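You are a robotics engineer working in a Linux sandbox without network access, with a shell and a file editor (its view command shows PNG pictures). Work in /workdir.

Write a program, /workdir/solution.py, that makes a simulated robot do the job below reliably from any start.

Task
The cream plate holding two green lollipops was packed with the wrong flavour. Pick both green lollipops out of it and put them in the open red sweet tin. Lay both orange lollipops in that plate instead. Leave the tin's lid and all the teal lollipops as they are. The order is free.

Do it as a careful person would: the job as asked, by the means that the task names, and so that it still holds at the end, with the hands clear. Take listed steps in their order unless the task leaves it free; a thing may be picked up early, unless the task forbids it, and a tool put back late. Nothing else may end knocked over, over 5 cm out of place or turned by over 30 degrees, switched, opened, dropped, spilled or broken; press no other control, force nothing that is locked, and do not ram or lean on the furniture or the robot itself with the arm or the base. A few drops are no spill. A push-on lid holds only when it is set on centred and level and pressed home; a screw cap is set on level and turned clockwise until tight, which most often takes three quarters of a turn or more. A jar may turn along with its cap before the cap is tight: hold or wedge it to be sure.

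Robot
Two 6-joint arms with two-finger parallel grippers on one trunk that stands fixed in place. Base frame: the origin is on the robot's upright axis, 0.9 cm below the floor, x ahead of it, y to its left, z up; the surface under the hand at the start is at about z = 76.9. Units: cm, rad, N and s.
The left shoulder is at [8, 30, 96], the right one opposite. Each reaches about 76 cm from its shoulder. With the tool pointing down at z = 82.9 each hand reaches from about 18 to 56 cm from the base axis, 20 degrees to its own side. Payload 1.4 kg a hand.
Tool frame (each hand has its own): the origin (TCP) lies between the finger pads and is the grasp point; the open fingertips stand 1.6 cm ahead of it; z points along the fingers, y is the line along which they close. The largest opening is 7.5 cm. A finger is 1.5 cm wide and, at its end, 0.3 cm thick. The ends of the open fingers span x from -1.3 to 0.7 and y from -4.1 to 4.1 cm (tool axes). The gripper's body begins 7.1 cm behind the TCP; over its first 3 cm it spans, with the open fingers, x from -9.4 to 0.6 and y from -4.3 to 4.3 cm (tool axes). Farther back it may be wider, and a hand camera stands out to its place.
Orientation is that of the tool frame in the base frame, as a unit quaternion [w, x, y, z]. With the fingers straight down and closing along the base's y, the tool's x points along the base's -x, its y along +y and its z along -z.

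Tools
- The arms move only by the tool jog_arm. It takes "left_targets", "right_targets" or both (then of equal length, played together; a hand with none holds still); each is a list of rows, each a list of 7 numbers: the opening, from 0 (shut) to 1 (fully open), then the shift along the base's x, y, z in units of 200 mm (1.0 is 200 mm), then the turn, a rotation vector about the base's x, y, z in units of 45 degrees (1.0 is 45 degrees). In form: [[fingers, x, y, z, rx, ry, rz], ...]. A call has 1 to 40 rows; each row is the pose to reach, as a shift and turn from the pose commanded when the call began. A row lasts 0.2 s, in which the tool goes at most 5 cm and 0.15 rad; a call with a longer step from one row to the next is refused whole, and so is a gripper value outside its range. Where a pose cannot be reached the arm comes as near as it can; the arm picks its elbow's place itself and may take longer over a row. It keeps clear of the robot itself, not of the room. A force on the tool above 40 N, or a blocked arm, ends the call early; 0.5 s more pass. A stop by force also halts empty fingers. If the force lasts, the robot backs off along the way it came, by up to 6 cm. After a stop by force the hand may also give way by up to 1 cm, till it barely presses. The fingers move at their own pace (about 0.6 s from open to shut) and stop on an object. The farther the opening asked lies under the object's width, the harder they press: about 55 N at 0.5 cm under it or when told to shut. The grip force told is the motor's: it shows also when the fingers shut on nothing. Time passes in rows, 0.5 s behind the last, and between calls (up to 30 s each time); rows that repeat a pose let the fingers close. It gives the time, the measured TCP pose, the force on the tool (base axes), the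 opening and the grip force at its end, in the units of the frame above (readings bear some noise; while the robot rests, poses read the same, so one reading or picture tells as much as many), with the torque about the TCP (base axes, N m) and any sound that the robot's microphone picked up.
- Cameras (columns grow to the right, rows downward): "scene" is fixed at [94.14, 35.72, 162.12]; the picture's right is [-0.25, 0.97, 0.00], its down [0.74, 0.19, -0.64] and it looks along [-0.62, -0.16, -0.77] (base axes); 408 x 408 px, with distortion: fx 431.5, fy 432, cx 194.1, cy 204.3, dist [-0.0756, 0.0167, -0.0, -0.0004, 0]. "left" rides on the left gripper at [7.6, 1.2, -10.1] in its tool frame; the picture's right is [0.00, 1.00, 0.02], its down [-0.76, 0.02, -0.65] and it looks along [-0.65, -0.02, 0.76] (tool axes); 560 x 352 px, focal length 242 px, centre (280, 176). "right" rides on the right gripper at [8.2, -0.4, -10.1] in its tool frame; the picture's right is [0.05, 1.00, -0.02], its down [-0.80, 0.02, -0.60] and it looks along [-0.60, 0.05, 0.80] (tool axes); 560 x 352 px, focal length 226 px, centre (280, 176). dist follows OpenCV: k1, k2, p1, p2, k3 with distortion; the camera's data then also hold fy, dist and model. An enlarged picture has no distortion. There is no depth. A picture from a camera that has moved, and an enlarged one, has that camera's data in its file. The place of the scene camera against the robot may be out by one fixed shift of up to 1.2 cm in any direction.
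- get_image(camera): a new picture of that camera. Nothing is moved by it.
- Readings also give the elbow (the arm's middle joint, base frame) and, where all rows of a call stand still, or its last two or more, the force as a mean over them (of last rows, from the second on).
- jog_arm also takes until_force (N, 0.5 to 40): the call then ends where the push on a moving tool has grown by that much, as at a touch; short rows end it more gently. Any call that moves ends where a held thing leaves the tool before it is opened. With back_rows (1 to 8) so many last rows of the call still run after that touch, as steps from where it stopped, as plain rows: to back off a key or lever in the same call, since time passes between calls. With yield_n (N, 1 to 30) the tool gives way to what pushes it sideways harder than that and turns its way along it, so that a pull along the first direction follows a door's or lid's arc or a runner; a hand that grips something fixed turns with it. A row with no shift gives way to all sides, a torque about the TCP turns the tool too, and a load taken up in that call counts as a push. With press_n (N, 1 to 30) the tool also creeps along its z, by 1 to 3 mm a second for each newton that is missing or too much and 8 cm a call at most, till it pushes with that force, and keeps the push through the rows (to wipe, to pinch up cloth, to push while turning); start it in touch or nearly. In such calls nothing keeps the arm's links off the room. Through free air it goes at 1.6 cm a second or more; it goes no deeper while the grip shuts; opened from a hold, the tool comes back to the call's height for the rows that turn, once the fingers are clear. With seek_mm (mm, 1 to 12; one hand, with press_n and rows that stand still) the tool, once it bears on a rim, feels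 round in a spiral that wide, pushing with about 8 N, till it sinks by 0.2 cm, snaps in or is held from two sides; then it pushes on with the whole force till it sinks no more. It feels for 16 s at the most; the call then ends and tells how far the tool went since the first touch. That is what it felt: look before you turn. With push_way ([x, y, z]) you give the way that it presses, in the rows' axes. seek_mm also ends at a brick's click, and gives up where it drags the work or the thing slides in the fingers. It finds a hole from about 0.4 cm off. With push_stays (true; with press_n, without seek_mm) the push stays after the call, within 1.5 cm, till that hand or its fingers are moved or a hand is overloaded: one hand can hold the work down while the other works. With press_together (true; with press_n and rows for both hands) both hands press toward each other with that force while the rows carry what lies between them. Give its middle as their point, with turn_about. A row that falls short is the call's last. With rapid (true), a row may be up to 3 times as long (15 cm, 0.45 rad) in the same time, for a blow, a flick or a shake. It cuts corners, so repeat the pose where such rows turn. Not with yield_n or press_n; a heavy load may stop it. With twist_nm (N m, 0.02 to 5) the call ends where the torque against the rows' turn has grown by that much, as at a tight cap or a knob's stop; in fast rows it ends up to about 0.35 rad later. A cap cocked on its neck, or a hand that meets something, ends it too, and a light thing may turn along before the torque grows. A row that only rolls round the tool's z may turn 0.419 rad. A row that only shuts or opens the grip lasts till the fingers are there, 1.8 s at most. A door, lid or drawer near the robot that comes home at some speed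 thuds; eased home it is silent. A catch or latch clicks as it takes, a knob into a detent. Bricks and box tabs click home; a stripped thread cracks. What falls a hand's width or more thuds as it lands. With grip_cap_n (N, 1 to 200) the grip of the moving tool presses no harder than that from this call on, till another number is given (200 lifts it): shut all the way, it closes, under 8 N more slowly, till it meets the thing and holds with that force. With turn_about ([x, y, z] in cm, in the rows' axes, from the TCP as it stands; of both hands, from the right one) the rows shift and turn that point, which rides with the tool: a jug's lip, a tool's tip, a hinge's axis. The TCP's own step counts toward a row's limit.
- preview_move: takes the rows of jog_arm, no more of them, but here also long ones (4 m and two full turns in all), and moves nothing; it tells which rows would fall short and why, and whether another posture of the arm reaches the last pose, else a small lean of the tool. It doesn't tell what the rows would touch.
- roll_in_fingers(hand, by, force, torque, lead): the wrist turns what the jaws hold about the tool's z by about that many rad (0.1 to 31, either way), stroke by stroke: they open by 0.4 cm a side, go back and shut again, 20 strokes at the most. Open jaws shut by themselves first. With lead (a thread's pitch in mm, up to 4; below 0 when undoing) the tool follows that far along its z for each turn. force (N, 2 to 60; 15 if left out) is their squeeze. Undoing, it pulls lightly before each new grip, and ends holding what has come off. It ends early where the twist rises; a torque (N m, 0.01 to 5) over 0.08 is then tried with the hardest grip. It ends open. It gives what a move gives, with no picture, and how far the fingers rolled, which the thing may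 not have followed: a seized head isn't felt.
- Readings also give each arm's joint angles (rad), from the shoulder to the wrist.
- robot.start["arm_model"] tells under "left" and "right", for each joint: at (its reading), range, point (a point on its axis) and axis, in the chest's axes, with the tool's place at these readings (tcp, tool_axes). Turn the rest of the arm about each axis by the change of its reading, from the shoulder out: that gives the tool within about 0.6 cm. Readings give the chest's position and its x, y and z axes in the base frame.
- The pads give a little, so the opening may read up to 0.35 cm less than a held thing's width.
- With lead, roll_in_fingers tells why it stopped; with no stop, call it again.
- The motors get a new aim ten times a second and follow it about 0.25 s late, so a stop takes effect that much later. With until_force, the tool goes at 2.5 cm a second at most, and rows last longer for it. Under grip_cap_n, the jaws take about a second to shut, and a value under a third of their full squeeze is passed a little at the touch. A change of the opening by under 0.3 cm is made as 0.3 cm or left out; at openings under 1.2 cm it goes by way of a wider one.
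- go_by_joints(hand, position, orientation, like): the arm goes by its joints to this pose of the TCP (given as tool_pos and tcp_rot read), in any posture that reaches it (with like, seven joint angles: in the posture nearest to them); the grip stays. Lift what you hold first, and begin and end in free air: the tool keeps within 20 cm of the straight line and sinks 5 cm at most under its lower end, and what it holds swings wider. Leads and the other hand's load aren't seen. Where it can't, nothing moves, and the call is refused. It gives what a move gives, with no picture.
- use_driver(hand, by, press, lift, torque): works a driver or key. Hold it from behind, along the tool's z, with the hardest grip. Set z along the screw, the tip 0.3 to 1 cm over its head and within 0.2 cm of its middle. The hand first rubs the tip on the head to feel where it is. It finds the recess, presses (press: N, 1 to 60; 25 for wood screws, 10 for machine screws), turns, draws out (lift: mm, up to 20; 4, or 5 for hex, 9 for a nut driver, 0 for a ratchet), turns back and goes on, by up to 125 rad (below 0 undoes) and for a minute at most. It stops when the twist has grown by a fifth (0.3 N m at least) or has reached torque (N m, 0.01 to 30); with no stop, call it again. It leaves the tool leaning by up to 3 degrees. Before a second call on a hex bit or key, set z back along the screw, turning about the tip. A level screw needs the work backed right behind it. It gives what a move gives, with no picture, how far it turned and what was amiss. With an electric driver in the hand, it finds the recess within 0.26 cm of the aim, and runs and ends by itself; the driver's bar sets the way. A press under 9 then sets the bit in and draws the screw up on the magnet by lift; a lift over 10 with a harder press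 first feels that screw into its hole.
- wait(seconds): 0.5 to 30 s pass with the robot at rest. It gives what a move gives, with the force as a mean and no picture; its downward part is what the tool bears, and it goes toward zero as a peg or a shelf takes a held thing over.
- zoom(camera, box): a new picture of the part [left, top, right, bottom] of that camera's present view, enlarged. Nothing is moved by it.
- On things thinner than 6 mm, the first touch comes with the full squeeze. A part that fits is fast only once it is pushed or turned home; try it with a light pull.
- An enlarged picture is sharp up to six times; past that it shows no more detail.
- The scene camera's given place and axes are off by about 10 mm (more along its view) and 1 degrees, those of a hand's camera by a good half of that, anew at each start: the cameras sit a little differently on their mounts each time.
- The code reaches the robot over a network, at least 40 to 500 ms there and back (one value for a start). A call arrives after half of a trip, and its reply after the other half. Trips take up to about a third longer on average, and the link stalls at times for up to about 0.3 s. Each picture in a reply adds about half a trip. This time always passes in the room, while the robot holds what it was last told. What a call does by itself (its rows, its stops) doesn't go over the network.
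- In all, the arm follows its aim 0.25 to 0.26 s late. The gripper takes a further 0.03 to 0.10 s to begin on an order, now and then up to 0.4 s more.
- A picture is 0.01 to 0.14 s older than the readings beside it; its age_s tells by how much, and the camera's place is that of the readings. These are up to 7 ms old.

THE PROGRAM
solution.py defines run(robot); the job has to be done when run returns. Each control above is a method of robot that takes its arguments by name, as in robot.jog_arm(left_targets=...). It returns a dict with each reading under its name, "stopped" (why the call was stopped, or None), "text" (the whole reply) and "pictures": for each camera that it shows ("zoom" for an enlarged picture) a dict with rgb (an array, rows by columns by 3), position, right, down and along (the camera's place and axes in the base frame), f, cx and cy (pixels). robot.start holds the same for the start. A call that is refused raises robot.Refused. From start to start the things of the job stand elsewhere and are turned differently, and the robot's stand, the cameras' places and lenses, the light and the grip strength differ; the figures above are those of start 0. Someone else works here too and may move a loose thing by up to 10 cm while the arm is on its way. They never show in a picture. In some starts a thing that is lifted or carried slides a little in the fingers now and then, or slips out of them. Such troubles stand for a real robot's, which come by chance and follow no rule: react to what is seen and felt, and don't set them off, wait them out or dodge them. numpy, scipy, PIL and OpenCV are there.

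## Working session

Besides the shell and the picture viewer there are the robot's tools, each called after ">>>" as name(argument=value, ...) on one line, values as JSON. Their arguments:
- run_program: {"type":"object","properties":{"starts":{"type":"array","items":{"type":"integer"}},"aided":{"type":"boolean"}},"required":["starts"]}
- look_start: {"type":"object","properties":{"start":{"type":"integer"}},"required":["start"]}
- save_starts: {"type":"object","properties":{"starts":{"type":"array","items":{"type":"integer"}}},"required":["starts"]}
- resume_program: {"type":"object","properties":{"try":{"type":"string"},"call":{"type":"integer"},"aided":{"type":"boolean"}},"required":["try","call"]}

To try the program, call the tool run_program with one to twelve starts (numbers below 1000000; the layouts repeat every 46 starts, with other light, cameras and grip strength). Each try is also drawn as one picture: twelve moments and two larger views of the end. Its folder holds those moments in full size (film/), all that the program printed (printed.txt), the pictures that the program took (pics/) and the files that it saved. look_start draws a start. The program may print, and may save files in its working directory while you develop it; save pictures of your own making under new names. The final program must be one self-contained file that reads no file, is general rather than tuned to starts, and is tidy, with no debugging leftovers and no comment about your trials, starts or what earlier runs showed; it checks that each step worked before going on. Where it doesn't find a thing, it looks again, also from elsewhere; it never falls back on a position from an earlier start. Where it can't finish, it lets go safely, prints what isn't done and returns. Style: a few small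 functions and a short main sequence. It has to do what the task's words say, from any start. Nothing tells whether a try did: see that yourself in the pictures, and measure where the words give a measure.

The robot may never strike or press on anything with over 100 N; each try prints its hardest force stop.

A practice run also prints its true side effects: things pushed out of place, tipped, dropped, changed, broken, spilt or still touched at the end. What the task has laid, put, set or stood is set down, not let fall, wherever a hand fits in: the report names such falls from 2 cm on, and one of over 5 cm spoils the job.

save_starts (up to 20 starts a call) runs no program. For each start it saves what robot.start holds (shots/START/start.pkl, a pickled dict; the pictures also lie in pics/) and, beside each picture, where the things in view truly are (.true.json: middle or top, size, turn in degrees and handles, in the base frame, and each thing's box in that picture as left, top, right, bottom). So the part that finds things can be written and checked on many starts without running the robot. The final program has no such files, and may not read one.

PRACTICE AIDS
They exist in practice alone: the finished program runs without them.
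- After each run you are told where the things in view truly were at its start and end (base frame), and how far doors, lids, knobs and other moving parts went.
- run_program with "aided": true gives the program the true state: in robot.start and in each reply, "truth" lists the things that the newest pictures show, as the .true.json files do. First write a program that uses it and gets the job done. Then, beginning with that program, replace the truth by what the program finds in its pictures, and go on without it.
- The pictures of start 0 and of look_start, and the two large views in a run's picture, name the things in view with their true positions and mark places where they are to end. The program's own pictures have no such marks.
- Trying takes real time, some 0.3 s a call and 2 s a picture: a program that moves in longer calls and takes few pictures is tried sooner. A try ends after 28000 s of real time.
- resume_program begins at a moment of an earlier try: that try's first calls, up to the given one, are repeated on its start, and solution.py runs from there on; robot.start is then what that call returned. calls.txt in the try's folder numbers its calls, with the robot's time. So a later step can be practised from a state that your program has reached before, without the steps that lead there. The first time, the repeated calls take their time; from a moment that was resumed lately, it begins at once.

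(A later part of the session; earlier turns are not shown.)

```bash
cd /workdir && sed -n 1,330p dev/main.py
```

```text
"""Moves the green lollipops from the plate into the tin and lays the orange ones in the plate.

Lengths are in cm and angles in rad. A pose is (x, y, z, yaw, pitch, roll); a lollipop's yaw points
from its wrapper to the end of its stick. Lollipops are taken by the stick.
"""
import cv2
import numpy as np
from scipy.spatial.transform import Rotation
import sys; sys.path.insert(0, '/workdir/dev'); import dbg  #D

UP = np.array([0.0, 0.0, 1.0])
RNG = np.random.default_rng(0)

# The robot. Points on the hand are in the tool frame.
DOWN = np.diag([-1.0, 1.0, -1.0])
SHOULDER = {"left": np.array([6.0, 30.0, 96.0]), "right": np.array([6.0, -30.0, 96.0])}
HOME = {"left": np.array([24.0, 36.0, 100.0]), "right": np.array([24.0, -36.0, 100.0])}
UPPER_ARM, FOREARM, WRIST, STRETCHED, ROLL_LIMIT = 26.4, 25.2, 7.4, 51.0, 2.03
TIP = np.array([0.1, 0.0, 1.6])
TIP_TO_WRIST = np.array([-4.5, 0.0, -18.23])
TIP_TO_CAMERA = np.array([8.0, 0.0, -11.6])
GAZE = np.array([-0.42, 0.0, 0.91])
NARROW, AJAR, WIDE = 2.4, 3.6, 7.5
# Balls (x, y, z, radius) that cover the camera, the gripper's body and the fingers.
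HULL = np.array([(8.3, 0, -10.2, 2.0), (4, 0, -11, 1.5)]
                + [(x, y, -7.1, 0.8) for x in (-9.4, -4.4, 0.6) for y in (-4.5, 0, 4.5)]
                + [(x * s, y * (0.8 + 2.8 * s), 1.6 - 8.7 * s, 0)
                   for x in (-8, 0.7) for y in (-1, 1) for s in (0.3, 0.45, 0.6, 0.75)])

# The things. Places on a lollipop are counted from its middle toward the end of its stick.
HEAD_AT, GRIP_AT, THICKNESS = -2.15, 2.7, 0.8
PLATE_RADIUS, PLATE_HEIGHT = 12.0, 3.4
TIN_RADIUS, TIN_HEIGHT = 7.3, 8.0
PILE_HEIGHT, PILE_OFFSET = 4.4, 1.8
CARRY_HEIGHT = 16.0
# First and last hue in degrees, and the saturations between which a pixel comes to count.
COLOURS = {"orange": (15, 42, 0.4, 0.7), "green": (66, 118, 0.25, 0.55),
           "teal": (165, 215, 0.45, 0.7), "red": (-30, 17, 0.35, 0.6)}
WORK_AREA = np.array([53.0, -3.0, 76.0])


# ---------------------------------------------------------------- geometry

def turn(order, *angles):
    angles = np.stack(np.broadcast_arrays(*angles), -1).astype(float)
    return Rotation.from_euler(order, angles.reshape(-1, len(order))).as_matrix().reshape(angles.shape[:-1] + (3, 3))


def heading(yaw):
    return np.stack([np.cos(yaw), np.sin(yaw), np.zeros_like(yaw)], -1)


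def wrap(angle):
    return (angle + np.pi) % (2 * np.pi) - np.pi


def ramp(x, low, high):
    return np.clip((x - low) / (high - low), 0, 1)


def apart(a, b):
    return np.linalg.norm(a[..., :2] - b[..., :2], axis=-1)


def at_height(point, z):
    return np.append(point[:2], z)


def along(pose, distance):
    return pose[..., :3] + distance * heading(pose[..., 3])


def grid(middle, half_x, half_y, step):
    x, y = np.meshgrid(np.arange(-half_x, half_x + step / 2, step), np.arange(-half_y, half_y + step / 2, step))
    return middle[:3] + np.stack([x, y, 0 * x], -1)


def hand_rotation(yaw, lean):
    """The tool's axes over a stick of that yaw; a lean is (half turn, forward tilt, side tilt)."""
    lean = np.asarray(lean)
    return turn("ZXY", yaw + lean[..., 0], lean[..., 2], -lean[..., 1]) @ DOWN


def posture(hand, tip, R):
    """Swing, pitch, side and roll angle and the wrist's radius of an arm with its fingertips there."""
    wrist = tip + R @ TIP_TO_WRIST - SHOULDER[hand]
    swing = np.arctan2(wrist[..., 1], wrist[..., 0])
    M = turn("Z", -swing) @ R @ DOWN
    return np.stack([swing, np.arctan2(M[..., 0, 2], M[..., 2, 2]), np.arcsin(np.clip(-M[..., 1, 2], -1, 1)),
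                     np.arctan2(M[..., 1, 0], M[..., 1, 1]), np.hypot(wrist[..., 0], wrist[..., 1])], -1)


def farthest(hand, z, R, pitch):
    """The largest radius of the wrist that the elbow and the wrist's pitch joint allow."""
    height = z + (R @ TIP_TO_WRIST)[..., 2] - SHOULDER[hand][2] + WRIST * np.cos(pitch)
    straight = np.sqrt(np.maximum(STRETCHED ** 2 - height ** 2, 0))
    rise = np.minimum(0.15 - pitch, np.arcsin(np.clip(height / STRETCHED, -1, 1)))
    bent = np.sqrt(np.maximum(UPPER_ARM ** 2 - (height - FOREARM * np.sin(rise)) ** 2, 0)) + FOREARM * np.cos(rise)
    return 2.0 - WRIST * np.sin(pitch) + np.minimum(straight, bent)


def spare_reach(hand, tip, R):
    """How much farther out the wrist could go; far below zero where it can't roll so or meets the parked arm."""
    _, pitch, _, roll, radius = np.moveaxis(posture(hand, tip, R), -1, 0)
    clear = apart(tip + R @ TIP_TO_WRIST, HOME[hand] * (1, -1, 1)) > 23
    possible = clear & (np.abs(roll) < ROLL_LIMIT - 0.08) & (radius > 17)
    return np.where(possible, farthest(hand, tip[..., 2], R, pitch) - radius, -99.0)


# ---------------------------------------------------------------- seeing

class View:
    """A picture with its camera. What is hidden or out of the picture reads as NaN."""

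    def __init__(self, picture, shift=0.0, hidden=None):
        self.rgb = picture["rgb"][..., :3].astype(np.float32) / 255
        if hidden is not None:
            self.rgb[hidden] = np.nan
        self.position = np.array(picture["position"], float) + shift
        self.axes = np.array([picture["right"], picture["down"], picture["along"]], float)
        self.focal = np.array([picture["f"], picture.get("fy", picture["f"])])
        self.centre = np.array([picture["cx"], picture["cy"]]) - 0.5
        self.dist = picture.get("dist", np.zeros(5))

    def project(self, points):
        local = (points - self.position) @ self.axes.T
        xy = local[..., :2] / np.maximum(local[..., 2:], 1e-3)
        r2 = np.minimum((xy ** 2).sum(-1, keepdims=True), 1.5)
        return xy * (1 + self.dist[0] * r2 + self.dist[1] * r2 ** 2) * self.focal + self.centre

    def sample(self, points, image=None):
        pixels = np.clip(self.project(points), -9, 9999).astype(np.float32)
        return cv2.remap(self.rgb if image is None else image, pixels, None, cv2.INTER_LINEAR, borderValue=[np.nan] * 4)

    def pixels_per_cm(self, point):
        return self.focal[0] / np.linalg.norm(point[:3] - self.position)

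    def blurred(self, point, size):
        return cv2.GaussianBlur(self.rgb, (0, 0), max(0.5, size * self.pixels_per_cm(point)))

    def slide(self, points, z):
        """Where the lines of sight to these points are at height z."""
        rays = points - self.position
        return self.position + rays * (z - self.position[2]) / rays[..., 2:]


def likeness(rgb, colour):
    first, last, pale, full = COLOURS[colour]
    hue, saturation, value = cv2.split(cv2.cvtColor(np.nan_to_num(rgb), cv2.COLOR_RGB2HSV))
    saturation *= 1 + 0.3 * ramp(value, 0.9, 1)  # overexposure pales a colour
    inside = (last - first) / 2 - np.abs((hue - (first + last) / 2 + 180) % 360 - 180)
    like = ramp(inside, -5, 2) * ramp(saturation, pale, full) * ramp(value, 0.05, 0.12)
    return np.where(np.isnan(rgb[..., 0]), np.float32(np.nan), like)


def placed(poses, points):
    return poses[:, None, :3] + points @ turn("ZYX", *poses[:, 3:].T).transpose(0, 2, 1)


def fit(view, score, guess, spread, rounds=20, tries=200):
    """Cross-entropy search for the pose that scores best. Height is searched along the line of sight."""
    ray = guess[:3] - view.position
    axes = np.diag(np.array(spread, float))
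    axes[2, :2] = spread[2] * ray[:2] / min(ray[2], -0.3 * np.linalg.norm(ray))
    mean, cov = np.zeros(6), np.eye(6)
    for _ in range(rounds):
        steps = RNG.multivariate_normal(mean, cov, tries)
        scores = score(guess + steps @ axes) - 0.01 * (steps[:, [2, 4, 5]] ** 2).sum(1)
        best = steps[np.argsort(-scores)[:tries // 10]]
        cov = 0.5 * cov + 0.5 * (best - mean).T @ (best - mean) / len(best)
        mean = best.mean(0)
    pose = guess + mean @ axes
    return score(pose[None])[0], pose


def lollipop_probes():
    """Rows of eight points: inside and outside the wrapper, on and beside its print, on and beside the stick."""
    s = np.linspace(-1, 1, 8)

    def row(x, y):
        return np.stack(np.broadcast_arrays(x, y, 0 * s), -1)

    def outline(gap):
        return [row(HEAD_AT + side * (3.2 + gap), 2.2 * s) for side in (-1, 1)] + \
               [row(HEAD_AT + 2.7 * s, side * (2.72 + gap)) for side in (-1, 1)]

    def marks(lines, radius):
        return [row(x, width * s) for x, width in zip(lines, (2.3, 1.8, 1.6, 2.3))] + \
               [row(radius * np.cos(2.75 * s + a) - 1.7, radius * np.sin(2.75 * s + a)) for a in (0, 0.4)]

    points = np.concatenate(outline(-0.15) + outline(-0.9) + outline(0.15) + outline(0.7)
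                            + marks((-4.75, -3.5, -0.4, 0.5), 0.72) + marks((-4.25, -2.85, -0.8, 0.05), 1.05)
                            + [row(3.2 + 1.8 * s, y) for y in (0, -0.33, 0.33)])
    points[:, 2] = 0.4 * ramp(np.abs(points[:, 0] - HEAD_AT), 2.7, 1.2) * ramp(np.abs(points[:, 1]), 2.7, 1.2)
    return points


def lollipop_score(view, colour, near):
    rgb, probes = view.blurred(near, 0.09), lollipop_probes()
    maps = np.dstack([likeness(rgb, colour), np.log(rgb.min(2) + 0.08)])

    def score(poses):
        like, light = np.moveaxis(view.sample(placed(poses, probes), maps).reshape(len(poses), -1, 8, 2), -1, 0)
        wrapper = np.nan_to_num(like[:, :8] - like[:, 8:16], nan=0.2).mean((1, 2))
        marks = np.nan_to_num(np.tanh((light[:, 16:22] - light[:, 22:28]) / 0.3) * like[:, 22:28]).mean((1, 2))
        flanks = np.nan_to_num(np.tanh((light[:, 28:29] - light[:, 29:]) / 0.15)).mean(2)
        return wrapper + 0.6 * marks + 0.2 * np.maximum(flanks.min(1), -0.6 * flanks.max(1))
    return score


def densest(like, ground):
    """The middle of the strongest wrapper-sized patch in a map over a grid of 0.25 cm, or None."""
    density = cv2.GaussianBlur(like, (0, 0), 6)
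    return ground[np.unravel_index(density.argmax(), density.shape)] if density.max() > 0.22 else None


def find_lollipops(view, colour, near, reach, doubt):
    """Poses of the lollipops of that colour round a place whose height is known to within doubt."""
    ground = grid(near, reach, reach, 0.25)
    like = np.nan_to_num(likeness(view.sample(ground), colour))
    score, found = lollipop_score(view, colour, near), []
    for _ in range(4):
        head = densest(like, ground)
        if head is None:
            break
        spread = (1.2, 1.2, doubt, 0.4, 0.07, 0.07)
        quality, pose = max((fit(view, score, np.r_[head - HEAD_AT * heading(yaw), yaw, 0, 0], spread)
                             for yaw in np.arange(6) * np.pi / 3), key=lambda result: result[0])
        dbg.fit(view, colour, quality, pose)  #D
        if quality > 0.8 and all(apart(along(pose, HEAD_AT), along(other, HEAD_AT)) > 2 for other in found):
            found.append(pose)
        local = (view.slide(ground, pose[2]) - along(pose, HEAD_AT)) @ turn("Z", pose[3])
        like[(np.abs(local[..., :2]) < (3.8, 3.2)).all(-1) | (apart(ground, head) < 1.5)] = 0
    return found


ROUND = heading(np.linspace(0, 2 * np.pi, 40, endpoint=False))


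def circle(view, foot, radius, z, gap):
    """Points of a level circle, set off to the outside by gap as the camera sees it."""
    points = radius * ROUND + z * UP
    outward = np.cross(points + foot[:3] - view.position, np.cross(UP, ROUND))
    return points + gap * outward / np.linalg.norm(outward, axis=1, keepdims=True)


def contrast(a, b):
    return np.nan_to_num(np.tanh(np.abs(a - b).max(-1) / 0.4), nan=0.3).mean(1)


def tin_score(view, foot):
    """An edge all round the rim, and a red wall on the camera's side."""
    rgb = view.blurred(foot, 0.06)
    maps = np.dstack([likeness(rgb, "red"), np.log(rgb + 0.04)])
    facing = ROUND @ (view.position - foot[:3]) > TIN_RADIUS
    probes = np.concatenate([circle(view, foot, TIN_RADIUS, z, gap)
                             for z in (TIN_HEIGHT, 0) for gap in (-0.15, 0.15, -0.9, 0.9)])

    def score(poses):
        seen = view.sample(placed(poses, probes), maps).reshape(len(poses), -1, len(ROUND), 4)
        red = seen[..., 0][:, :, facing]
        wall = np.nan_to_num(red[:, [1, 3, 4, 6]] - red[:, [0, 2, 5, 7]], nan=0.1).sum((1, 2))
        return wall / (4 * max(facing.sum(), 8)) + contrast(seen[:, 0, :, 1:], seen[:, 1, :, 1:])
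    return score


def plate_score(view, foot):
    """An edge all round the rim, and a dish that is lighter than what lies round it."""
    maps = np.log(view.blurred(foot, 0.08) + 0.04)
    probes = np.concatenate([circle(view, foot, PLATE_RADIUS, PLATE_HEIGHT, gap) for gap in (-0.2, 0.2, 0.8, 2)]
                            + [7.5 * ROUND + 1.8 * UP])

    def score(poses):
        seen = view.sample(placed(poses, probes), maps).reshape(len(poses), -1, len(ROUND), 3)
        light = seen[..., :2].mean(-1)
        dish = np.nan_to_num(np.tanh((light[:, [0, 4, 4]] - light[:, 1:4]) / 0.4), nan=0.2).mean((1, 2))
        return dish + contrast(seen[:, 0], seen[:, 1])
    return score


def find_vessel(view, name, near, reach, doubt, least=0.85):
    """The point on the table under the plate's or the tin's middle, within reach (x, y) of a place, or None."""
    scorer, height = (plate_score, PLATE_HEIGHT) if name == "plate" else (tin_score, TIN_HEIGHT)
    seeds = np.pad(grid(near, *reach, 1.0).reshape(-1, 3), ((0, 0), (0, 3)))
    scores, results = scorer(view, near)(seeds), []
    spread = np.array([1, 1, doubt, 0, doubt / 30, doubt / 30])
    while len(results) < 4 and np.isfinite(scores).any():
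        seed = seeds[scores.argmax()]
        scores[apart(seeds, seed) < 3] = -np.inf
        results.append(fit(view, scorer(view, seed), seed, spread, 14))
    pose = max(results, key=lambda result: result[0])[1]
    quality, pose = fit(view, scorer(view, pose), pose, spread / 2, 14)
    dbg.fit(view, name, quality, pose)  #D
    return placed(pose[None], height * UP[None])[0, 0] - height * UP if quality > least else None


def off_tin(view, tin, points):
    """How far from the middle of the tin's opening the lines of sight to these points pass."""
    return apart(view.slide(points, tin[2] + TIN_HEIGHT), tin)


def find_pile_yaw(view, tin):
    """The way the sticks in the tin point: away from the side where the teal wrappers are heaped."""
    points = grid(tin + 4 * UP, 7, 7, 0.25)
    points = points[(off_tin(view, tin, points) < 7) & (apart(points, tin) < 7)]
    teal = np.nan_to_num(likeness(view.sample(points[None]), "teal"))[0]
    yaws = np.radians(np.arange(0, 360, 5))
    heaps = ramp(apart(points, tin - PILE_OFFSET * heading(yaws)[:, None]), 4.3, 3.3)
    heaps -= heaps.mean(1, keepdims=True)
    return yaws[np.argmax(heaps @ teal / (np.linalg.norm(heaps, axis=1) + 1e-6))]


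def finger_mask(view, tip):
    """The dark shape that rises from the picture's lower edge to the fingertips."""
    grey = cv2.GaussianBlur(view.rgb.mean(2), (0, 0), 0.7)
    column, row = view.project(tip)
    rows, columns = np.indices(grey.shape)
    wedge = (rows > row - 50) & (np.abs(columns - column) < 130 + np.maximum(rows - row, 0))
    dark = wedge & (grey < 0.55 * np.percentile(grey[wedge & (rows < row + 30)], 70))
    labels = cv2.connectedComponents(dark.astype(np.uint8))[1]
    return dark & np.isin(labels, labels[-1])


def camera_error(view, fingers, tip, R):
    """How far, in the tool frame, a hand's camera sits from its given place, judged by the open fingertips, or None."""
    rows, columns = np.nonzero(fingers)
    rays = []
    for side in (-1, 1):
        finger = np.abs(columns - view.project(tip)[0] - 65 * side) < 65
        if not finger.any():
```

```bash
cd /workdir && sed -n 330,660p dev/main.py
```

```text
        if not finger.any():
            return None
        top = rows[finger].min()
        pixel = np.array([columns[finger & (rows < top + 3)].mean(), top])
        rays.append(np.append((pixel - view.centre) / view.focal, 1) @ view.axes @ R)
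    lengths = np.linalg.lstsq(np.transpose(rays) * [-1, 1], [0, WIDE + 0.3, 0], rcond=None)[0]
    error = [0.5, 0, 0] - lengths @ rays / 2 - (view.position - tip) @ R
    dbg.say('camera error', error)  #D
    return error if np.linalg.norm(error) < 2.5 else None


# ---------------------------------------------------------------- moving

class Arm:
    """One arm, moved by its fingertips: aim and aim_R are what it was told, tip and R what it reads."""

    def __init__(self, robot, hand):
        self.robot, self.hand, self.gap = robot, hand, WIDE
        self.home = HOME[hand]
        self.read(robot.start)
        self.aim, self.aim_R = self.tip, self.R
        self.camera_error, self.masks, self.blocked = np.zeros(3), {}, False

    def read(self, reply):
        self.R = Rotation.from_quat(np.roll(reply[self.hand + "_tcp_rot"], -1)).as_matrix()
        self.tip = reply[self.hand + "_tool_pos"] + self.R @ TIP
        self.opening = reply[self.hand + "_opening"]
        self.push = reply[self.hand + "_wrist_force"][2]

    def play(self, tips, Rs):
        start = self.aim - self.aim_R @ TIP
        rows = [[self.gap / WIDE, *((tip - R @ TIP - start) / 20).tolist(),
                 *(Rotation.from_matrix(R @ self.aim_R.T).as_rotvec() / (np.pi / 4)).tolist()]
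                for tip, R in zip(tips, Rs)]
        reply = self.robot.jog_arm(**{self.hand + "_targets": rows})
        self.read(reply)
        self.blocked = bool(reply["stopped"]) and "left the tool" not in reply["stopped"]
        done = not reply["stopped"] and "out of reach" not in reply["text"]
        if not done: dbg.stopped(reply)  #D
        self.aim, self.aim_R = (tips[-1], Rs[-1]) if done else (self.tip, self.R)
        return done

    def move(self, tip, R=None, step=3.5):
        """Goes there with the arm's angles changing evenly, or as near as the arm reaches."""
        first = posture(self.hand, self.aim, self.aim_R)
        last = posture(self.hand, tip, self.aim_R if R is None else R)
        last[3] = np.clip(last[3], -ROLL_LIMIT, ROLL_LIMIT)
        swing, pitch, side, roll, radius = np.linspace(first, last, 400).T
        Rs = turn("ZYX", swing, pitch, side) @ turn("Z", roll) @ DOWN
        z = np.linspace(self.aim[2], tip[2], len(Rs))
        beyond = np.maximum(0, radius - farthest(self.hand, z, Rs, pitch))
        radius -= beyond - np.linspace(beyond[0], 0, len(Rs))
        tips = SHOULDER[self.hand] + radius[:, None] * heading(swing) - Rs @ TIP_TO_WRIST
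        tips[:, 2] = z
        effort = np.cumsum(np.maximum(np.linalg.norm(np.diff(tips, axis=0), axis=1) / step,
                                      np.abs(last - first)[:4].sum() / len(Rs) / 0.13) + 1e-6)
        rows = 1 + np.searchsorted(effort, np.linspace(0, effort[-1], int(effort[-1]) + 2)[1:])
        return all(self.play(tips[rows[i:i + 20]], Rs[rows[i:i + 20]]) for i in range(0, len(rows), 20))

    def travel(self, tip, R, height):
        """Goes there by way of a safe height, starting afresh where a move is cut short."""
        for _ in range(3):
            if self.aim[2] > height - 0.5 or self.move(at_height(self.aim, height)):
                break
        for _ in range(3):
            if self.move(at_height(tip, max(tip[2], height)), R) or self.blocked:
                break
        if tip[2] < height and not self.blocked:
            self.move(tip, R)

    def lower(self, tip, depth, gently=False):
        """Steps down on that point until it touches or is so far below it. Tells whether it touched."""
        pushes, stuck = [], 0
        dbg.trace(self, tip, True)  #D
        for _ in range(30):
            error = tip - self.tip
            drop = min(depth - error[2], 0.5 if error[2] > -2 else 1.0)
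            if drop < 0.1:
                break
            sideways = np.clip(error[:2], -0.7, 0.7) * (0.7 if stuck < 2 else 0)
            if not self.move(self.aim + np.append(sideways, -max(drop, 0.25))):
                break
            dbg.trace(self, tip)  #D
            stuck = stuck + 1 if tip[2] - error[2] - self.tip[2] < 0.3 else 0
            force, patience = (2, 1) if gently and error[2] > -1.5 else (3, 5)
            if stuck > patience or (len(pushes) > 1 and self.push > np.median(pushes) + (force if stuck else 6)):
                return True
            if not stuck or len(pushes) < 3:
                pushes.append(self.push)
        return False

    def ease_off(self):
        """Rises until the fingertips have just left what they pressed on."""
        pressed = self.tip[2]
        for _ in range(6):
            if self.tip[2] < pressed + 0.25:
                self.move(self.aim + 0.6 * UP)

    def grip(self, gap):
        self.gap = gap
        self.play([self.aim] * 2, [self.aim_R] * 2)

    def holds(self):
        return self.gap == 0 and self.opening > 0.06

    def park(self):
        if self.gap != WIDE or np.linalg.norm(self.aim - self.home) > 1:
            self.travel(self.home, DOWN, self.home[2] - 7)
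            self.grip(WIDE)

    def look(self):
        picture = self.robot.get_image(camera=self.hand)["pictures"][self.hand]
        return View(picture, self.R @ self.camera_error, self.masks.get(self.gap))

    def calibrate(self):
        """Looks at its own fingers against the far wall, to learn where the camera sits and what they hide."""
        for tilt, height in ((1.15, 112), (1.6, 122), (0.9, 108)):
            self.travel(np.array([47, 0.8 * self.home[1], height]), hand_rotation(0, (0, tilt, 0)), self.home[2])
            masks = {}
            for gap in (0, NARROW, AJAR, WIDE):
                self.grip(gap)
                view = self.look()
                fingers = finger_mask(view, self.tip)
                masks[gap] = cv2.dilate(fingers.astype(np.uint8), np.ones((7, 7))) > 0
            error = camera_error(view, fingers, self.tip, self.R)
            if error is not None:
                self.camera_error, self.masks = error, masks
                break
        self.park()


def vantage(point, R, distance, height):
    """Where the fingertips are when the hand's camera sees the point from that distance, clear of the fingers."""
    tip = point[:3] - R @ (TIP_TO_CAMERA + distance * GAZE)
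    return at_height(tip, max(tip[2], point[2] + height))


# ---------------------------------------------------------------- planning

LEANS = np.radians([(half_turn, tilt, side) for half_turn in (0, 180) for tilt in (0, 10, 18, 25, 30, 35, 40, 45)
                    for side in (-45, -38, -30, -20, -10, 0, 10, 20, 30, 38, 45)])
LEAN_COST = (LEANS[:, 1] / 0.5) ** 2 + (LEANS[:, 2] / 0.4) ** 2 + (np.hypot(LEANS[:, 1], LEANS[:, 2]) / 0.62) ** 6
# Fingers that lean far sideways get the stick by their very ends, and may squeeze it out.
PINCH_COST = LEAN_COST + 12 * ramp(np.abs(LEANS[:, 2]), 0.44, 0.66)
# The cost of setting a lollipop down under another lean than it was taken with, which leaves it aslant.
LEAN_CHANGE = np.abs(LEANS[:, None] - LEANS)
SLANT_COST = ((LEAN_CHANGE / (1, 0.17, 0.24)) ** 2).sum(-1) + 100 * (LEAN_CHANGE > (0, 0.27, 0.36)).any(-1)
IMPOSSIBLE = 60


def grip_point(pose):
    return along(pose, GRIP_AT) - THICKNESS / 2 * UP


def crowding(world, tip, R):
    """The cost of having the hand near the table, the plate or the tin, or out beyond the things of the job."""
    points = tip[:, None] + (HULL[:, :3] - TIP) @ R.transpose(0, 2, 1)
    z, r = points[..., 2] - np.minimum(world.plate[2], tip[:, 2:]), apart(points, world.plate)
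    plate = np.maximum(r - PLATE_RADIUS, z - np.interp(r, (5.5, 8, PLATE_RADIUS), (0.4, 2.1, PLATE_HEIGHT)))
    tin = np.maximum(np.abs(apart(points, world.tin) - TIN_RADIUS), z - TIN_HEIGHT) - 0.4
    room = (np.minimum(z, np.minimum(plate, tin)) - HULL[:, 3]).min(-1)
    beyond = world.corner[1] - 10 - (points[..., 1] - HULL[:, 3]).min(-1)
    return 1.5 * np.maximum(0, 1.5 - room) ** 2 + 100 * (room < -0.3) + 0.5 * np.maximum(0, beyond)


def reach_costs(world, hand, poses):
    """[pose, lean]: the cost of having the hand at a lollipop's stick, and of lifting it out from there."""
    R = hand_rotation(poses[:, 3, None], LEANS)
    tip = np.broadcast_to(grip_point(poses)[:, None], R.shape[:-1])
    in_tin = apart(tip, world.tin) < TIN_RADIUS
    spare = np.minimum(spare_reach(hand, tip, R), spare_reach(hand, tip + (1.5 + 4 * in_tin[..., None]) * UP, R))
    blind = in_tin & (LEANS[:, 0] == 0)  # without the half turn the wrapper hides the tin from the camera
    cost, within = np.full(spare.shape, 100.0), (spare > 0) & ~blind
    cost[within] = 0.15 * np.maximum(0, 2.5 - spare[within]) ** 2 + crowding(world, tip[within], R[within])
    return cost


def spot_costs(world, hand, spots):
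    """[spot, lean]: the cost of setting down there. A spot is (x, y, z, yaw, its own cost)."""
    return reach_costs(world, hand, spots) + spots[:, 4, None] + 0.1 * LEAN_COST


def sight_costs(world, poses):
    """[pose, lean]: the cost of having the tin between the hand's camera and a lollipop's wrapper."""
    rays = hand_rotation(poses[:, 3, None], LEANS) @ GAZE
    points = along(poses, HEAD_AT)[:, None] - np.arange(4, 18, 2)[:, None, None, None] * rays
    depth = np.minimum(TIN_RADIUS - apart(points, world.tin), world.tin[2] + TIN_HEIGHT - points[..., 2])
    return 15 * ramp(depth.max(0), -1.5, 0.5)


def carry_costs(world, poses, spots):
    """[pose, hand, lean]: the cost of taking a lollipop with that hand and lean to the best of the spots."""
    costs = [reach_costs(world, hand, poses) + (SLANT_COST + spot_costs(world, hand, spots).min(0)).min(1)
             for hand in SHOULDER]
    return np.stack(costs, 1) + sight_costs(world, poses)[:, None] + PINCH_COST


def tin_spots(world):
    """Level on top of the pile, wrapper on wrappers."""
    yaws = np.radians(np.arange(0, 360, 10))
    off = np.abs(wrap(yaws - world.pile_yaw))
    height = PILE_HEIGHT + THICKNESS * (max(0, 2 - len(world.green)) + 0.5)
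    heads = world.tin + height * UP - PILE_OFFSET * 0.4 * (heading(world.pile_yaw) + heading(yaws))
    return np.column_stack([heads - HEAD_AT * heading(yaws), yaws, np.minimum((off / 0.5) ** 2 + (off / 0.7) ** 6, 40)])


def overlap(spots, lollipops, discs=(), margin=0.0):
    """How much a lollipop held at each spot runs into other lollipops and (middle, radius) discs."""
    discs = list(discs) + [(along(pose, at), size) for pose in lollipops
                           for at, size in ((HEAD_AT, 3.2), (2.5, 0.5), (4.8, 0.5))]
    total = np.zeros(len(spots))
    for at, size in ((HEAD_AT, 3.2), (GRIP_AT, 1.6), (4.8, 0.8)):
        for middle, radius in discs:
            total += np.maximum(0, size + radius + margin - apart(along(spots, at), middle)) ** 2
    return total


def plate_spots(world):
    """On the plate's floor, to one side of its middle and clear of what lies there."""
    sides, yaws = (values.ravel() for values in np.meshgrid((-3, 0, 3), np.radians(np.arange(0, 360, 15))))
    spots = np.column_stack([world.plate + UP + heading(yaws) + sides[:, None] * heading(yaws + np.pi / 2), yaws])
    cost = 2.0 * (sides == 0) + 0.4 * overlap(spots, world.laid())
    return np.column_stack([spots, np.minimum(cost, 10)])


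def table_spots(world, goal):
    """On the free table, from where a new grip takes the lollipop on to the goal."""
    yaws = np.radians(np.arange(0, 360, 30))
    spots = np.array([np.append(place, yaw) for place in world.free for yaw in yaws]).reshape(-1, 4)
    cost = 0.5 * overlap(spots, world.green + world.orange, world.vessels(), 3.5)
    cost += 2 + 0.02 * apart(spots, world.plate)
    best = np.argsort(cost)[:300]
    onward = carry_costs(world, spots[best] + (1.5, 0, 0, 0), goal).min((1, 2))
    return np.column_stack([spots[best], cost[best] + onward])


def nearer_spot(world, pose):
    """The best spot on the table to slide a lollipop to, so that it can be taken with less lean."""
    spots = pose[:4] + np.pad(7 * heading(np.radians(np.arange(100, 270, 20))), ((0, 0), (0, 1)))
    others = sorted(world.green + world.orange, key=lambda other: apart(other, pose))[1:]
    cost = np.min([reach_costs(world, hand, spots) + PINCH_COST for hand in SHOULDER], (0, 2))
    cost += 5 + 2 * overlap(spots, others, world.vessels(), 1.5)
    return np.append(spots[cost.argmin()], cost.min())


def slide_costs(world, pose):
    """[hand, lean]: the cost of sliding a lollipop nearer with the fingertips on its wrapper."""
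    pressed = np.append(along(pose, HEAD_AT - GRIP_AT) + THICKNESS * UP, pose[3])[None]
    costs = np.concatenate([reach_costs(world, hand, pressed) for hand in SHOULDER])
    return costs + sight_costs(world, pose[None]) + 0.2 * LEAN_COST + nearer_spot(world, pose)[4]


def spots_for(world, colour, place):
    goal = tin_spots(world) if colour == "green" else plate_spots(world)
    return table_spots(world, goal) if place == "table" else goal


def plan_pick(world, colour, pose, last=(None, None, None), loyalty=0.0):
    """The best (hand, lean, place) for that lollipop, or None. The last plan and its hand each cost loyalty less."""
    goal = "tin" if colour == "green" else "plate"
    costs = {goal: carry_costs(world, pose[None], spots_for(world, colour, goal))[0]}
    if world.free and (costs[goal].min() > 4 or last[2] == "table"):
        costs["table"] = carry_costs(world, pose[None], spots_for(world, colour, "table"))[0]
    if apart(pose, world.plate) > PLATE_RADIUS and all(apart(pose, shoulder) > 55 for shoulder in SHOULDER.values()):
        costs["nearer"] = slide_costs(world, pose)
    plans = {}
    for place, rows in costs.items():
        for hand, row in zip(SHOULDER, rows):
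            row += sum(1.5 * (SLANT_COST[lean] < 2) for other, lean in world.tried if other == hand)
            plans.update({(hand, lean, place): cost for lean, cost in enumerate(row)})
    best = min(plans, key=lambda plan: plans[plan] - loyalty * (plan == last) - loyalty * (plan[0] == last[0]))
    if best != last: dbg.say('plan', colour, pose[:4], best, np.degrees(LEANS[best[1]]), 'cost %.1f' % plans[best])  #D
    return best if plans[best] < IMPOSSIBLE else None


def plan_put(world, hand, lean, spots):
    """The best of the spots for a lollipop held with that lean and the hand's rotation there, or None."""
    costs = spot_costs(world, hand, spots) + SLANT_COST[lean]
    spot, lean = np.unravel_index(costs.argmin(), costs.shape)
    dbg.put = "yaw %.0f lean %s cost %.1f" % (np.degrees(spots[spot, 3]), np.degrees(LEANS[lean]), costs.min())  #D
    return (spots[spot], hand_rotation(spots[spot, 3], LEANS[lean])) if costs.min() < IMPOSSIBLE else None


# ---------------------------------------------------------------- surveying

class World:
    """What is known of the table. The greens are those outside the tin; corner is the least x and y of the things."""

    def __init__(self):
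        self.plate = self.tin = self.pile_yaw = self.corner = None
        self.green, self.orange, self.free, self.tried = [], [], [], []
        self.scene_error, self.tinned = np.zeros(3), 0

    def shift(self, error):
        """Moves everything to agree with what a hand's camera has seen, unless a thing itself must have moved."""
        if apart(self.scene_error, -error) < 7.5:
            for point in [self.scene_error, self.corner, self.plate, self.tin] + self.green + self.orange + self.free:
                point[:3] += error

    def vessels(self):
        return [(self.plate, PLATE_RADIUS), (self.tin, TIN_RADIUS)]

    def in_plate(self, pose):
        return apart(pose, self.plate) < 6.5

    def laid(self):
        return [pose for pose in self.orange if self.in_plate(pose)]

    def all_found(self):
        return self.corner is not None and len(self.green) + self.tinned >= 2 and len(self.orange) >= 2

    def jobs(self):
        jobs = [("green", pose) for pose in self.green]
        if not any(map(self.in_plate, self.green)):
            jobs += [("orange", pose) for pose in self.orange if not self.in_plate(pose)]
        return jobs

    def undone(self):
        checks = (("the plate was not found", self.plate is None), ("the tin was not found", self.tin is None),
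                  ("not both green lollipops are known to be in the tin", self.green or self.tinned < 2),
                  ("not both orange lollipops are in the plate", len(self.laid()) < 2))
        return [words for words, failed in checks if failed]


def close_up(robot, camera, shift, view, point):
    """An enlarged picture of the 22 cm round a point."""
    size, half = np.array(view.rgb.shape[1::-1]), 11 * view.pixels_per_cm(point)
    middle = np.clip(view.project(point[:3]), 0, size)
    box = np.clip([middle - half, middle + half], 0, size).astype(int).ravel().tolist()
    return View(robot.zoom(camera=camera, box=box)["pictures"]["zoom"], shift)
```

```bash
cd /workdir && sed -n 660,960p dev/main.py
```

```text
def free_places(view, world):
    """Places on the table that are well in view, among the things of the job and clear of the red lid."""
    places = grid(np.array([46, 3, world.plate[2] + THICKNESS / 2]), 10, 45, 5).reshape(-1, 3)
    red = likeness(view.sample(places[:, None] + np.concatenate([radius * ROUND for radius in (2, 4, 6, 8)])), "red")
    return list(places[((red < 0.7).mean(1) > 0.98) & (places[:, :2] > world.corner[:2] + (-7.5, 2)).all(1)
                       & (off_tin(view, world.tin, places) > TIN_RADIUS + 5)])


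def look_over(robot, camera, world):
    """Adds to the world what one camera sees on the table."""
    shift, doubt = (world.scene_error, 0.2) if camera == "scene" else (0.0, 1.0)
    view = View(robot.get_image(camera=camera)["pictures"][camera], shift)
    area = WORK_AREA + shift
    for name in ("plate", "tin"):
        if camera == "scene" or getattr(world, name) is None:
            foot = find_vessel(view, name, area, (22, 56), doubt)
            setattr(world, name, getattr(world, name) if foot is None else foot)
    if world.plate is None or world.tin is None:
        return
    ground = grid(at_height(area, world.plate[2] + THICKNESS), 29, 60, 0.25)
    for colour, poses in (("green", world.green), ("orange", world.orange)):
        like = np.nan_to_num(likeness(view.sample(ground), colour)) * (off_tin(view, world.tin, ground) > TIN_RADIUS)
        while len(poses) < 2 and (head := densest(like, ground)) is not None:
            least = 3 if camera == "scene" else 4.5
            for pose in find_lollipops(close_up(robot, camera, shift, view, head), colour, head, 8, doubt):
                if off_tin(view, world.tin, along(pose, HEAD_AT)) > TIN_RADIUS and \
                        all(apart(along(pose, HEAD_AT), along(other, HEAD_AT)) > least for other in poses):
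                    poses.append(pose)
            like[apart(ground, head) < 7] = 0
    if world.corner is None:
        world.corner = np.min([thing[:3] for thing in [world.plate, world.tin] + world.orange], 0)
        world.corner[1] = min(world.corner[1], SHOULDER["right"][1])
        world.pile_yaw = find_pile_yaw(close_up(robot, camera, shift, view, world.tin + 4 * UP), world.tin)
    world.free = world.free or free_places(view, world)
    dbg.world(camera, world)  #D


def survey(robot, arms, world):
    """Looks over the table with the hands out of the way; where something is missing, with the hands' cameras too."""
    for arm in arms.values():
        arm.park()
    world.green, world.orange, world.free = [], [], []
    look_over(robot, "scene", world)
    for arm, ahead in [(arm, ahead) for ahead in (3, 19) for arm in arms.values()]:
        if world.all_found():
            break
        arm.move(arm.home * [1, 0.45, 1] + [ahead, 0, 0])
        look_over(robot, arm.hand, world)
        arm.park()


# ---------------------------------------------------------------- carrying

def sight(arm, world, colour, pose):
    """That lollipop as the hand's camera sees it now, or None."""
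    seen = [other for other in find_lollipops(arm.look(), colour, pose, 13, 2.0) if apart(other, world.tin) > TIN_RADIUS
            and all(apart(other, pose) < apart(other, laid) for laid in world.laid())]
    return min(seen, key=lambda other: apart(other, pose), default=None)


def approach(arms, world, colour, pose):
    """Brings a hand over the lollipop, looking and planning until both agree. Gives the plan and the pose seen."""
    plan, close, pose = plan_pick(world, colour, pose), False, pose.copy()
    for looks in range(1, 8):
        if plan is None:
            return None, None
        arm, R = arms[plan[0]], hand_rotation(pose[3], LEANS[plan[1]])
        low_finger = WIDE / 2 * abs(R[2, 1])
        if close:
            arm.move(vantage(pose, R, 17, 3 + low_finger), R)
        else:
            for other in arms.values():
                if other is not arm:
                    other.park()
            arm.travel(vantage(pose, R, 24, 9 + low_finger), R, world.plate[2] + 15)
        seen = sight(arm, world, colour, pose)
        if seen is None:
            break
        error = seen[:3] - pose[:3]
        dbg.say('  seen', 'close' if close else 'far', error, np.degrees([wrap(seen[3] - pose[3]), *seen[4:]]).round())  #D
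        if any(apart(pose, middle) < radius + 5 for middle, radius in world.vessels()):
            world.shift(error)
        last, plan = plan, plan_pick(world, colour, seen, plan, loyalty=1.2 * looks)
        steady = plan == last and abs(wrap(seen[3] - pose[3])) < 0.3
        if steady and close and np.linalg.norm(error) < 2:
            return plan, seen
        pose, close = seen, steady and (not close or np.linalg.norm(error) < 4)
    return plan, None


def straddle(arm, colour, pose, R):
    """Sets the open fingertips down astride the stick, anew while they are seen to be off. Gives the pose, or None."""
    low_finger = arm.gap / 2 * abs(R[2, 1])
    offset = at_height(1.1 * R[2, 1] * R[:, 1], low_finger)  # the lower finger has to sweep the stick in
    for height in (3.5, 2.5, 2.5):
        point = grip_point(pose) + offset
        arm.move(point + height * UP, R)
        if not arm.lower(point, 2.5) and arm.tip[2] > point[2] + 1.5:
            return None
        view, guess = arm.look(), np.r_[pose[:2], arm.tip[2] - low_finger + THICKNESS / 2, pose[3:]]
        quality, seen = fit(view, lollipop_score(view, colour, pose), guess, (0.7, 0.7, 0.3, 0.1, 0.03, 0.03))
        error = (grip_point(seen) + offset - arm.tip) @ turn("Z", pose[3])
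        dbg.fit(view, 'touch', quality, seen); dbg.say('  touch q %.2f' % quality, error, dbg.flush())  #D
        if quality < 0.5:
            break
        pose = seen
        if np.abs(error[:2]).max() < 0.6:
            break
    return pose


def take(arm, colour, pose, lean, gap):
    """Pinches the stick off the surface and lifts it. Gives the wrapper's middle in the hand, or None."""
    arm.gap, R = gap, hand_rotation(pose[3], LEANS[lean])
    pose = straddle(arm, colour, pose, R)
    if pose is None:
        return None
    for narrower in (1.3, 0):
        rise = (arm.gap - narrower) / 2 * abs(R[2, 1])
        arm.gap = narrower
        arm.move(arm.aim - (0.05 + rise) * UP)
    arm.grip(0)
    point = grip_point(pose)
    dbg.say('  shut', (arm.tip - point) @ turn('Z', pose[3]), 'F', arm.push, dbg.flush())  #D
    stick = heading(pose[3])
    head = ((along(pose, HEAD_AT) - arm.tip) @ stick * stick + THICKNESS / 2 * UP) @ arm.R
    arm.move(at_height(arm.aim, point[2] + 4), step=2)
    dbg.say('  lifted', arm.opening, dbg.held(arm, head))  #D
    return head if arm.holds() else None


def slide(arm, world, pose, lean):
    """Draws a lollipop nearer over the table, with the shut fingertips on its wrapper."""
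    point, way = along(pose, HEAD_AT) + THICKNESS / 2 * UP, nearer_spot(world, pose)[:3] - pose[:3]
    arm.gap = 0
    arm.move(point + 3 * UP, hand_rotation(pose[3], LEANS[lean]))
    if arm.lower(point, 2.5):
        dbg.say('  press', way, dbg.flush())  #D
        arm.move(arm.aim + way - 0.7 * UP, step=0.7)
    dbg.say('  slid', arm.tip - point, arm.push)  #D


def droops(arm, view, lean):
    """Whether the wrapper has swung down in the fingers, which turns the stick's pale end out of its place."""
    stick, _, up = (arm.R @ hand_rotation(0, LEANS[lean]).T).T
    rgb = view.sample(arm.tip + 0.3 * up + np.linspace(1.4, 2.1, 8)[:, None, None] * stick
                      + np.linspace(-0.35, 0.35, 11)[:, None] * arm.R[:, 1])
    paleness = np.nan_to_num(rgb.min(-1) / (rgb.max(-1) + 1e-3), nan=1)
    dbg.say('  pale %.2f' % np.percentile(paleness, 25, axis=0).max())  #D
    return np.percentile(paleness, 25, axis=0).max() < 0.55


def has_moved(robot, world, place):
    """Looks whether someone has moved the plate or the tin since the survey, and follows it if so."""
    view = View(robot.get_image(camera="scene")["pictures"]["scene"], world.scene_error)
    foot = getattr(world, place)
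    seen = find_vessel(view, place, foot, (12, 12), 0.2)
    dbg.say('  scene', place, None if seen is None else seen - foot, dbg.quality())  #D
    if seen is None or apart(seen, foot) < 2:
        return False
    for point in [foot] + (world.laid() if place == "plate" else []):
        point[:3] += seen - foot
    return True


def hover(arm, world, colour, lean, place, head):
    """Brings the lollipop over its spot, looking and planning until both agree. Gives spot and rotation, or None."""
    height = CARRY_HEIGHT
    for _ in range(6):
        put = plan_put(world, arm.hand, lean, spots_for(world, colour, place))
        if put is None:
            break
        spot, R = put
        over = at_height(along(spot, HEAD_AT) - R @ head, world.plate[2] + height)
        arm.travel(over, R, over[2])
        if arm.blocked or not arm.holds():
            break
        if place != "table" and height == CARRY_HEIGHT and has_moved(arm.robot, world, place):
            continue
        if place != "tin":
            return put
        view = arm.look()
        seen = find_vessel(view, "tin", world.tin, (6, 6), 1.2, least=0.55)
        dbg.say('  aim', height, None if seen is None else seen - world.tin, dbg.quality())  #D
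        if seen is None or droops(arm, view, lean):
            break
        error = seen - world.tin
        world.shift(error)
        world.tin[:], spot[:3] = seen, spot[:3] + error
        if np.linalg.norm(error) < 1.5:
            if height < CARRY_HEIGHT:
                return put
            height = TIN_HEIGHT + 3.5
    return None


def release(arm, world):
    arm.grip(1.6)
    arm.move(at_height(arm.aim, world.plate[2] + 12), step=2)


def set_down(arm, world, spot, R, head):
    """Lays the lollipop on that spot and lets go. Tells whether the hand got there; if not, it holds on."""
    tip, in_tin = along(spot, HEAD_AT) - R @ head, apart(spot, world.tin) < TIN_RADIUS
    if not in_tin:
        tip[2] = max(tip[2], grip_point(spot)[2])
        arm.travel(at_height(tip, world.plate[2] + 6), R, world.plate[2] + CARRY_HEIGHT)
    if not arm.holds() or apart(arm.tip, tip) > 4:
        return False
    dbg.say('  over', dbg.put, dbg.held(arm, head))  #D
    if arm.lower(tip, -0.45 if in_tin else 6, gently=in_tin):
        arm.ease_off()
        if in_tin:
            arm.move(arm.aim + at_height(np.clip(tip - arm.tip, -1, 1), 0))
    elif arm.holds() and arm.tip[2] > tip[2] + 1.5:
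        return False
    dbg.say('  down', arm.tip - tip, arm.opening, dbg.flush(), dbg.held(arm, head))  #D
    release(arm, world)
    return True


def let_go(arm, world):
    """Lowers what the hand still holds onto whatever is below."""
    if arm.holds():
        arm.lower(at_height(arm.tip, world.plate[2]), 3)
        release(arm, world)


def carry(arms, world, colour, pose):
    """Takes a lollipop to where it belongs or to the table for a better grip, or else back. Tells if it got there."""
    plan, pose = approach(arms, world, colour, pose)
    if plan is None:
        return False
    hand, lean, place = plan
    world.tried.append((hand, lean))
    arm = arms[hand]
    if pose is None:
        return False
    if place == "nearer":
        slide(arm, world, pose, lean)
        return False
    head = take(arm, colour, pose, lean, NARROW if world.in_plate(pose) and abs(LEANS[lean, 2]) < 0.3 else AJAR)
    if head is None:
        return False
    put = hover(arm, world, colour, lean, place, head)
    done = put is not None and set_down(arm, world, *put, head)
    if not done and arm.holds():
        set_down(arm, world, pose, hand_rotation(pose[3], LEANS[lean]), head)
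        let_go(arm, world)
    world.tinned += done and place == "tin"
    return done


def repack(robot, arms, world):
    """Carries one lollipop after another, looking over the table each time to see what is left to do."""
    misses = 0
    for _ in range(24):
        jobs = world.jobs()
        if not jobs or misses > 7:
            break
        if carry(arms, world, *jobs[misses % len(jobs)]):
            misses, world.tried = 0, []
        else:
            misses += 1
            dbg.say('MISS', misses)  #D
        survey(robot, arms, world)


def run(robot):
    robot = dbg.start(robot)  #D
    arms, world = {hand: Arm(robot, hand) for hand in SHOULDER}, World()
    try:
        for arm in arms.values():
            arm.park()
        for arm in arms.values():
            arm.calibrate()
        survey(robot, arms, world)
        repack(robot, arms, world)
    except robot.Refused as refusal:
        print("The robot refused a call:", refusal)
        for arm in arms.values():
            let_go(arm, world)
    print("Not done: " + "; ".join(world.undone()) + "." if world.undone() else "Done.")
    dbg.end()  #D
```

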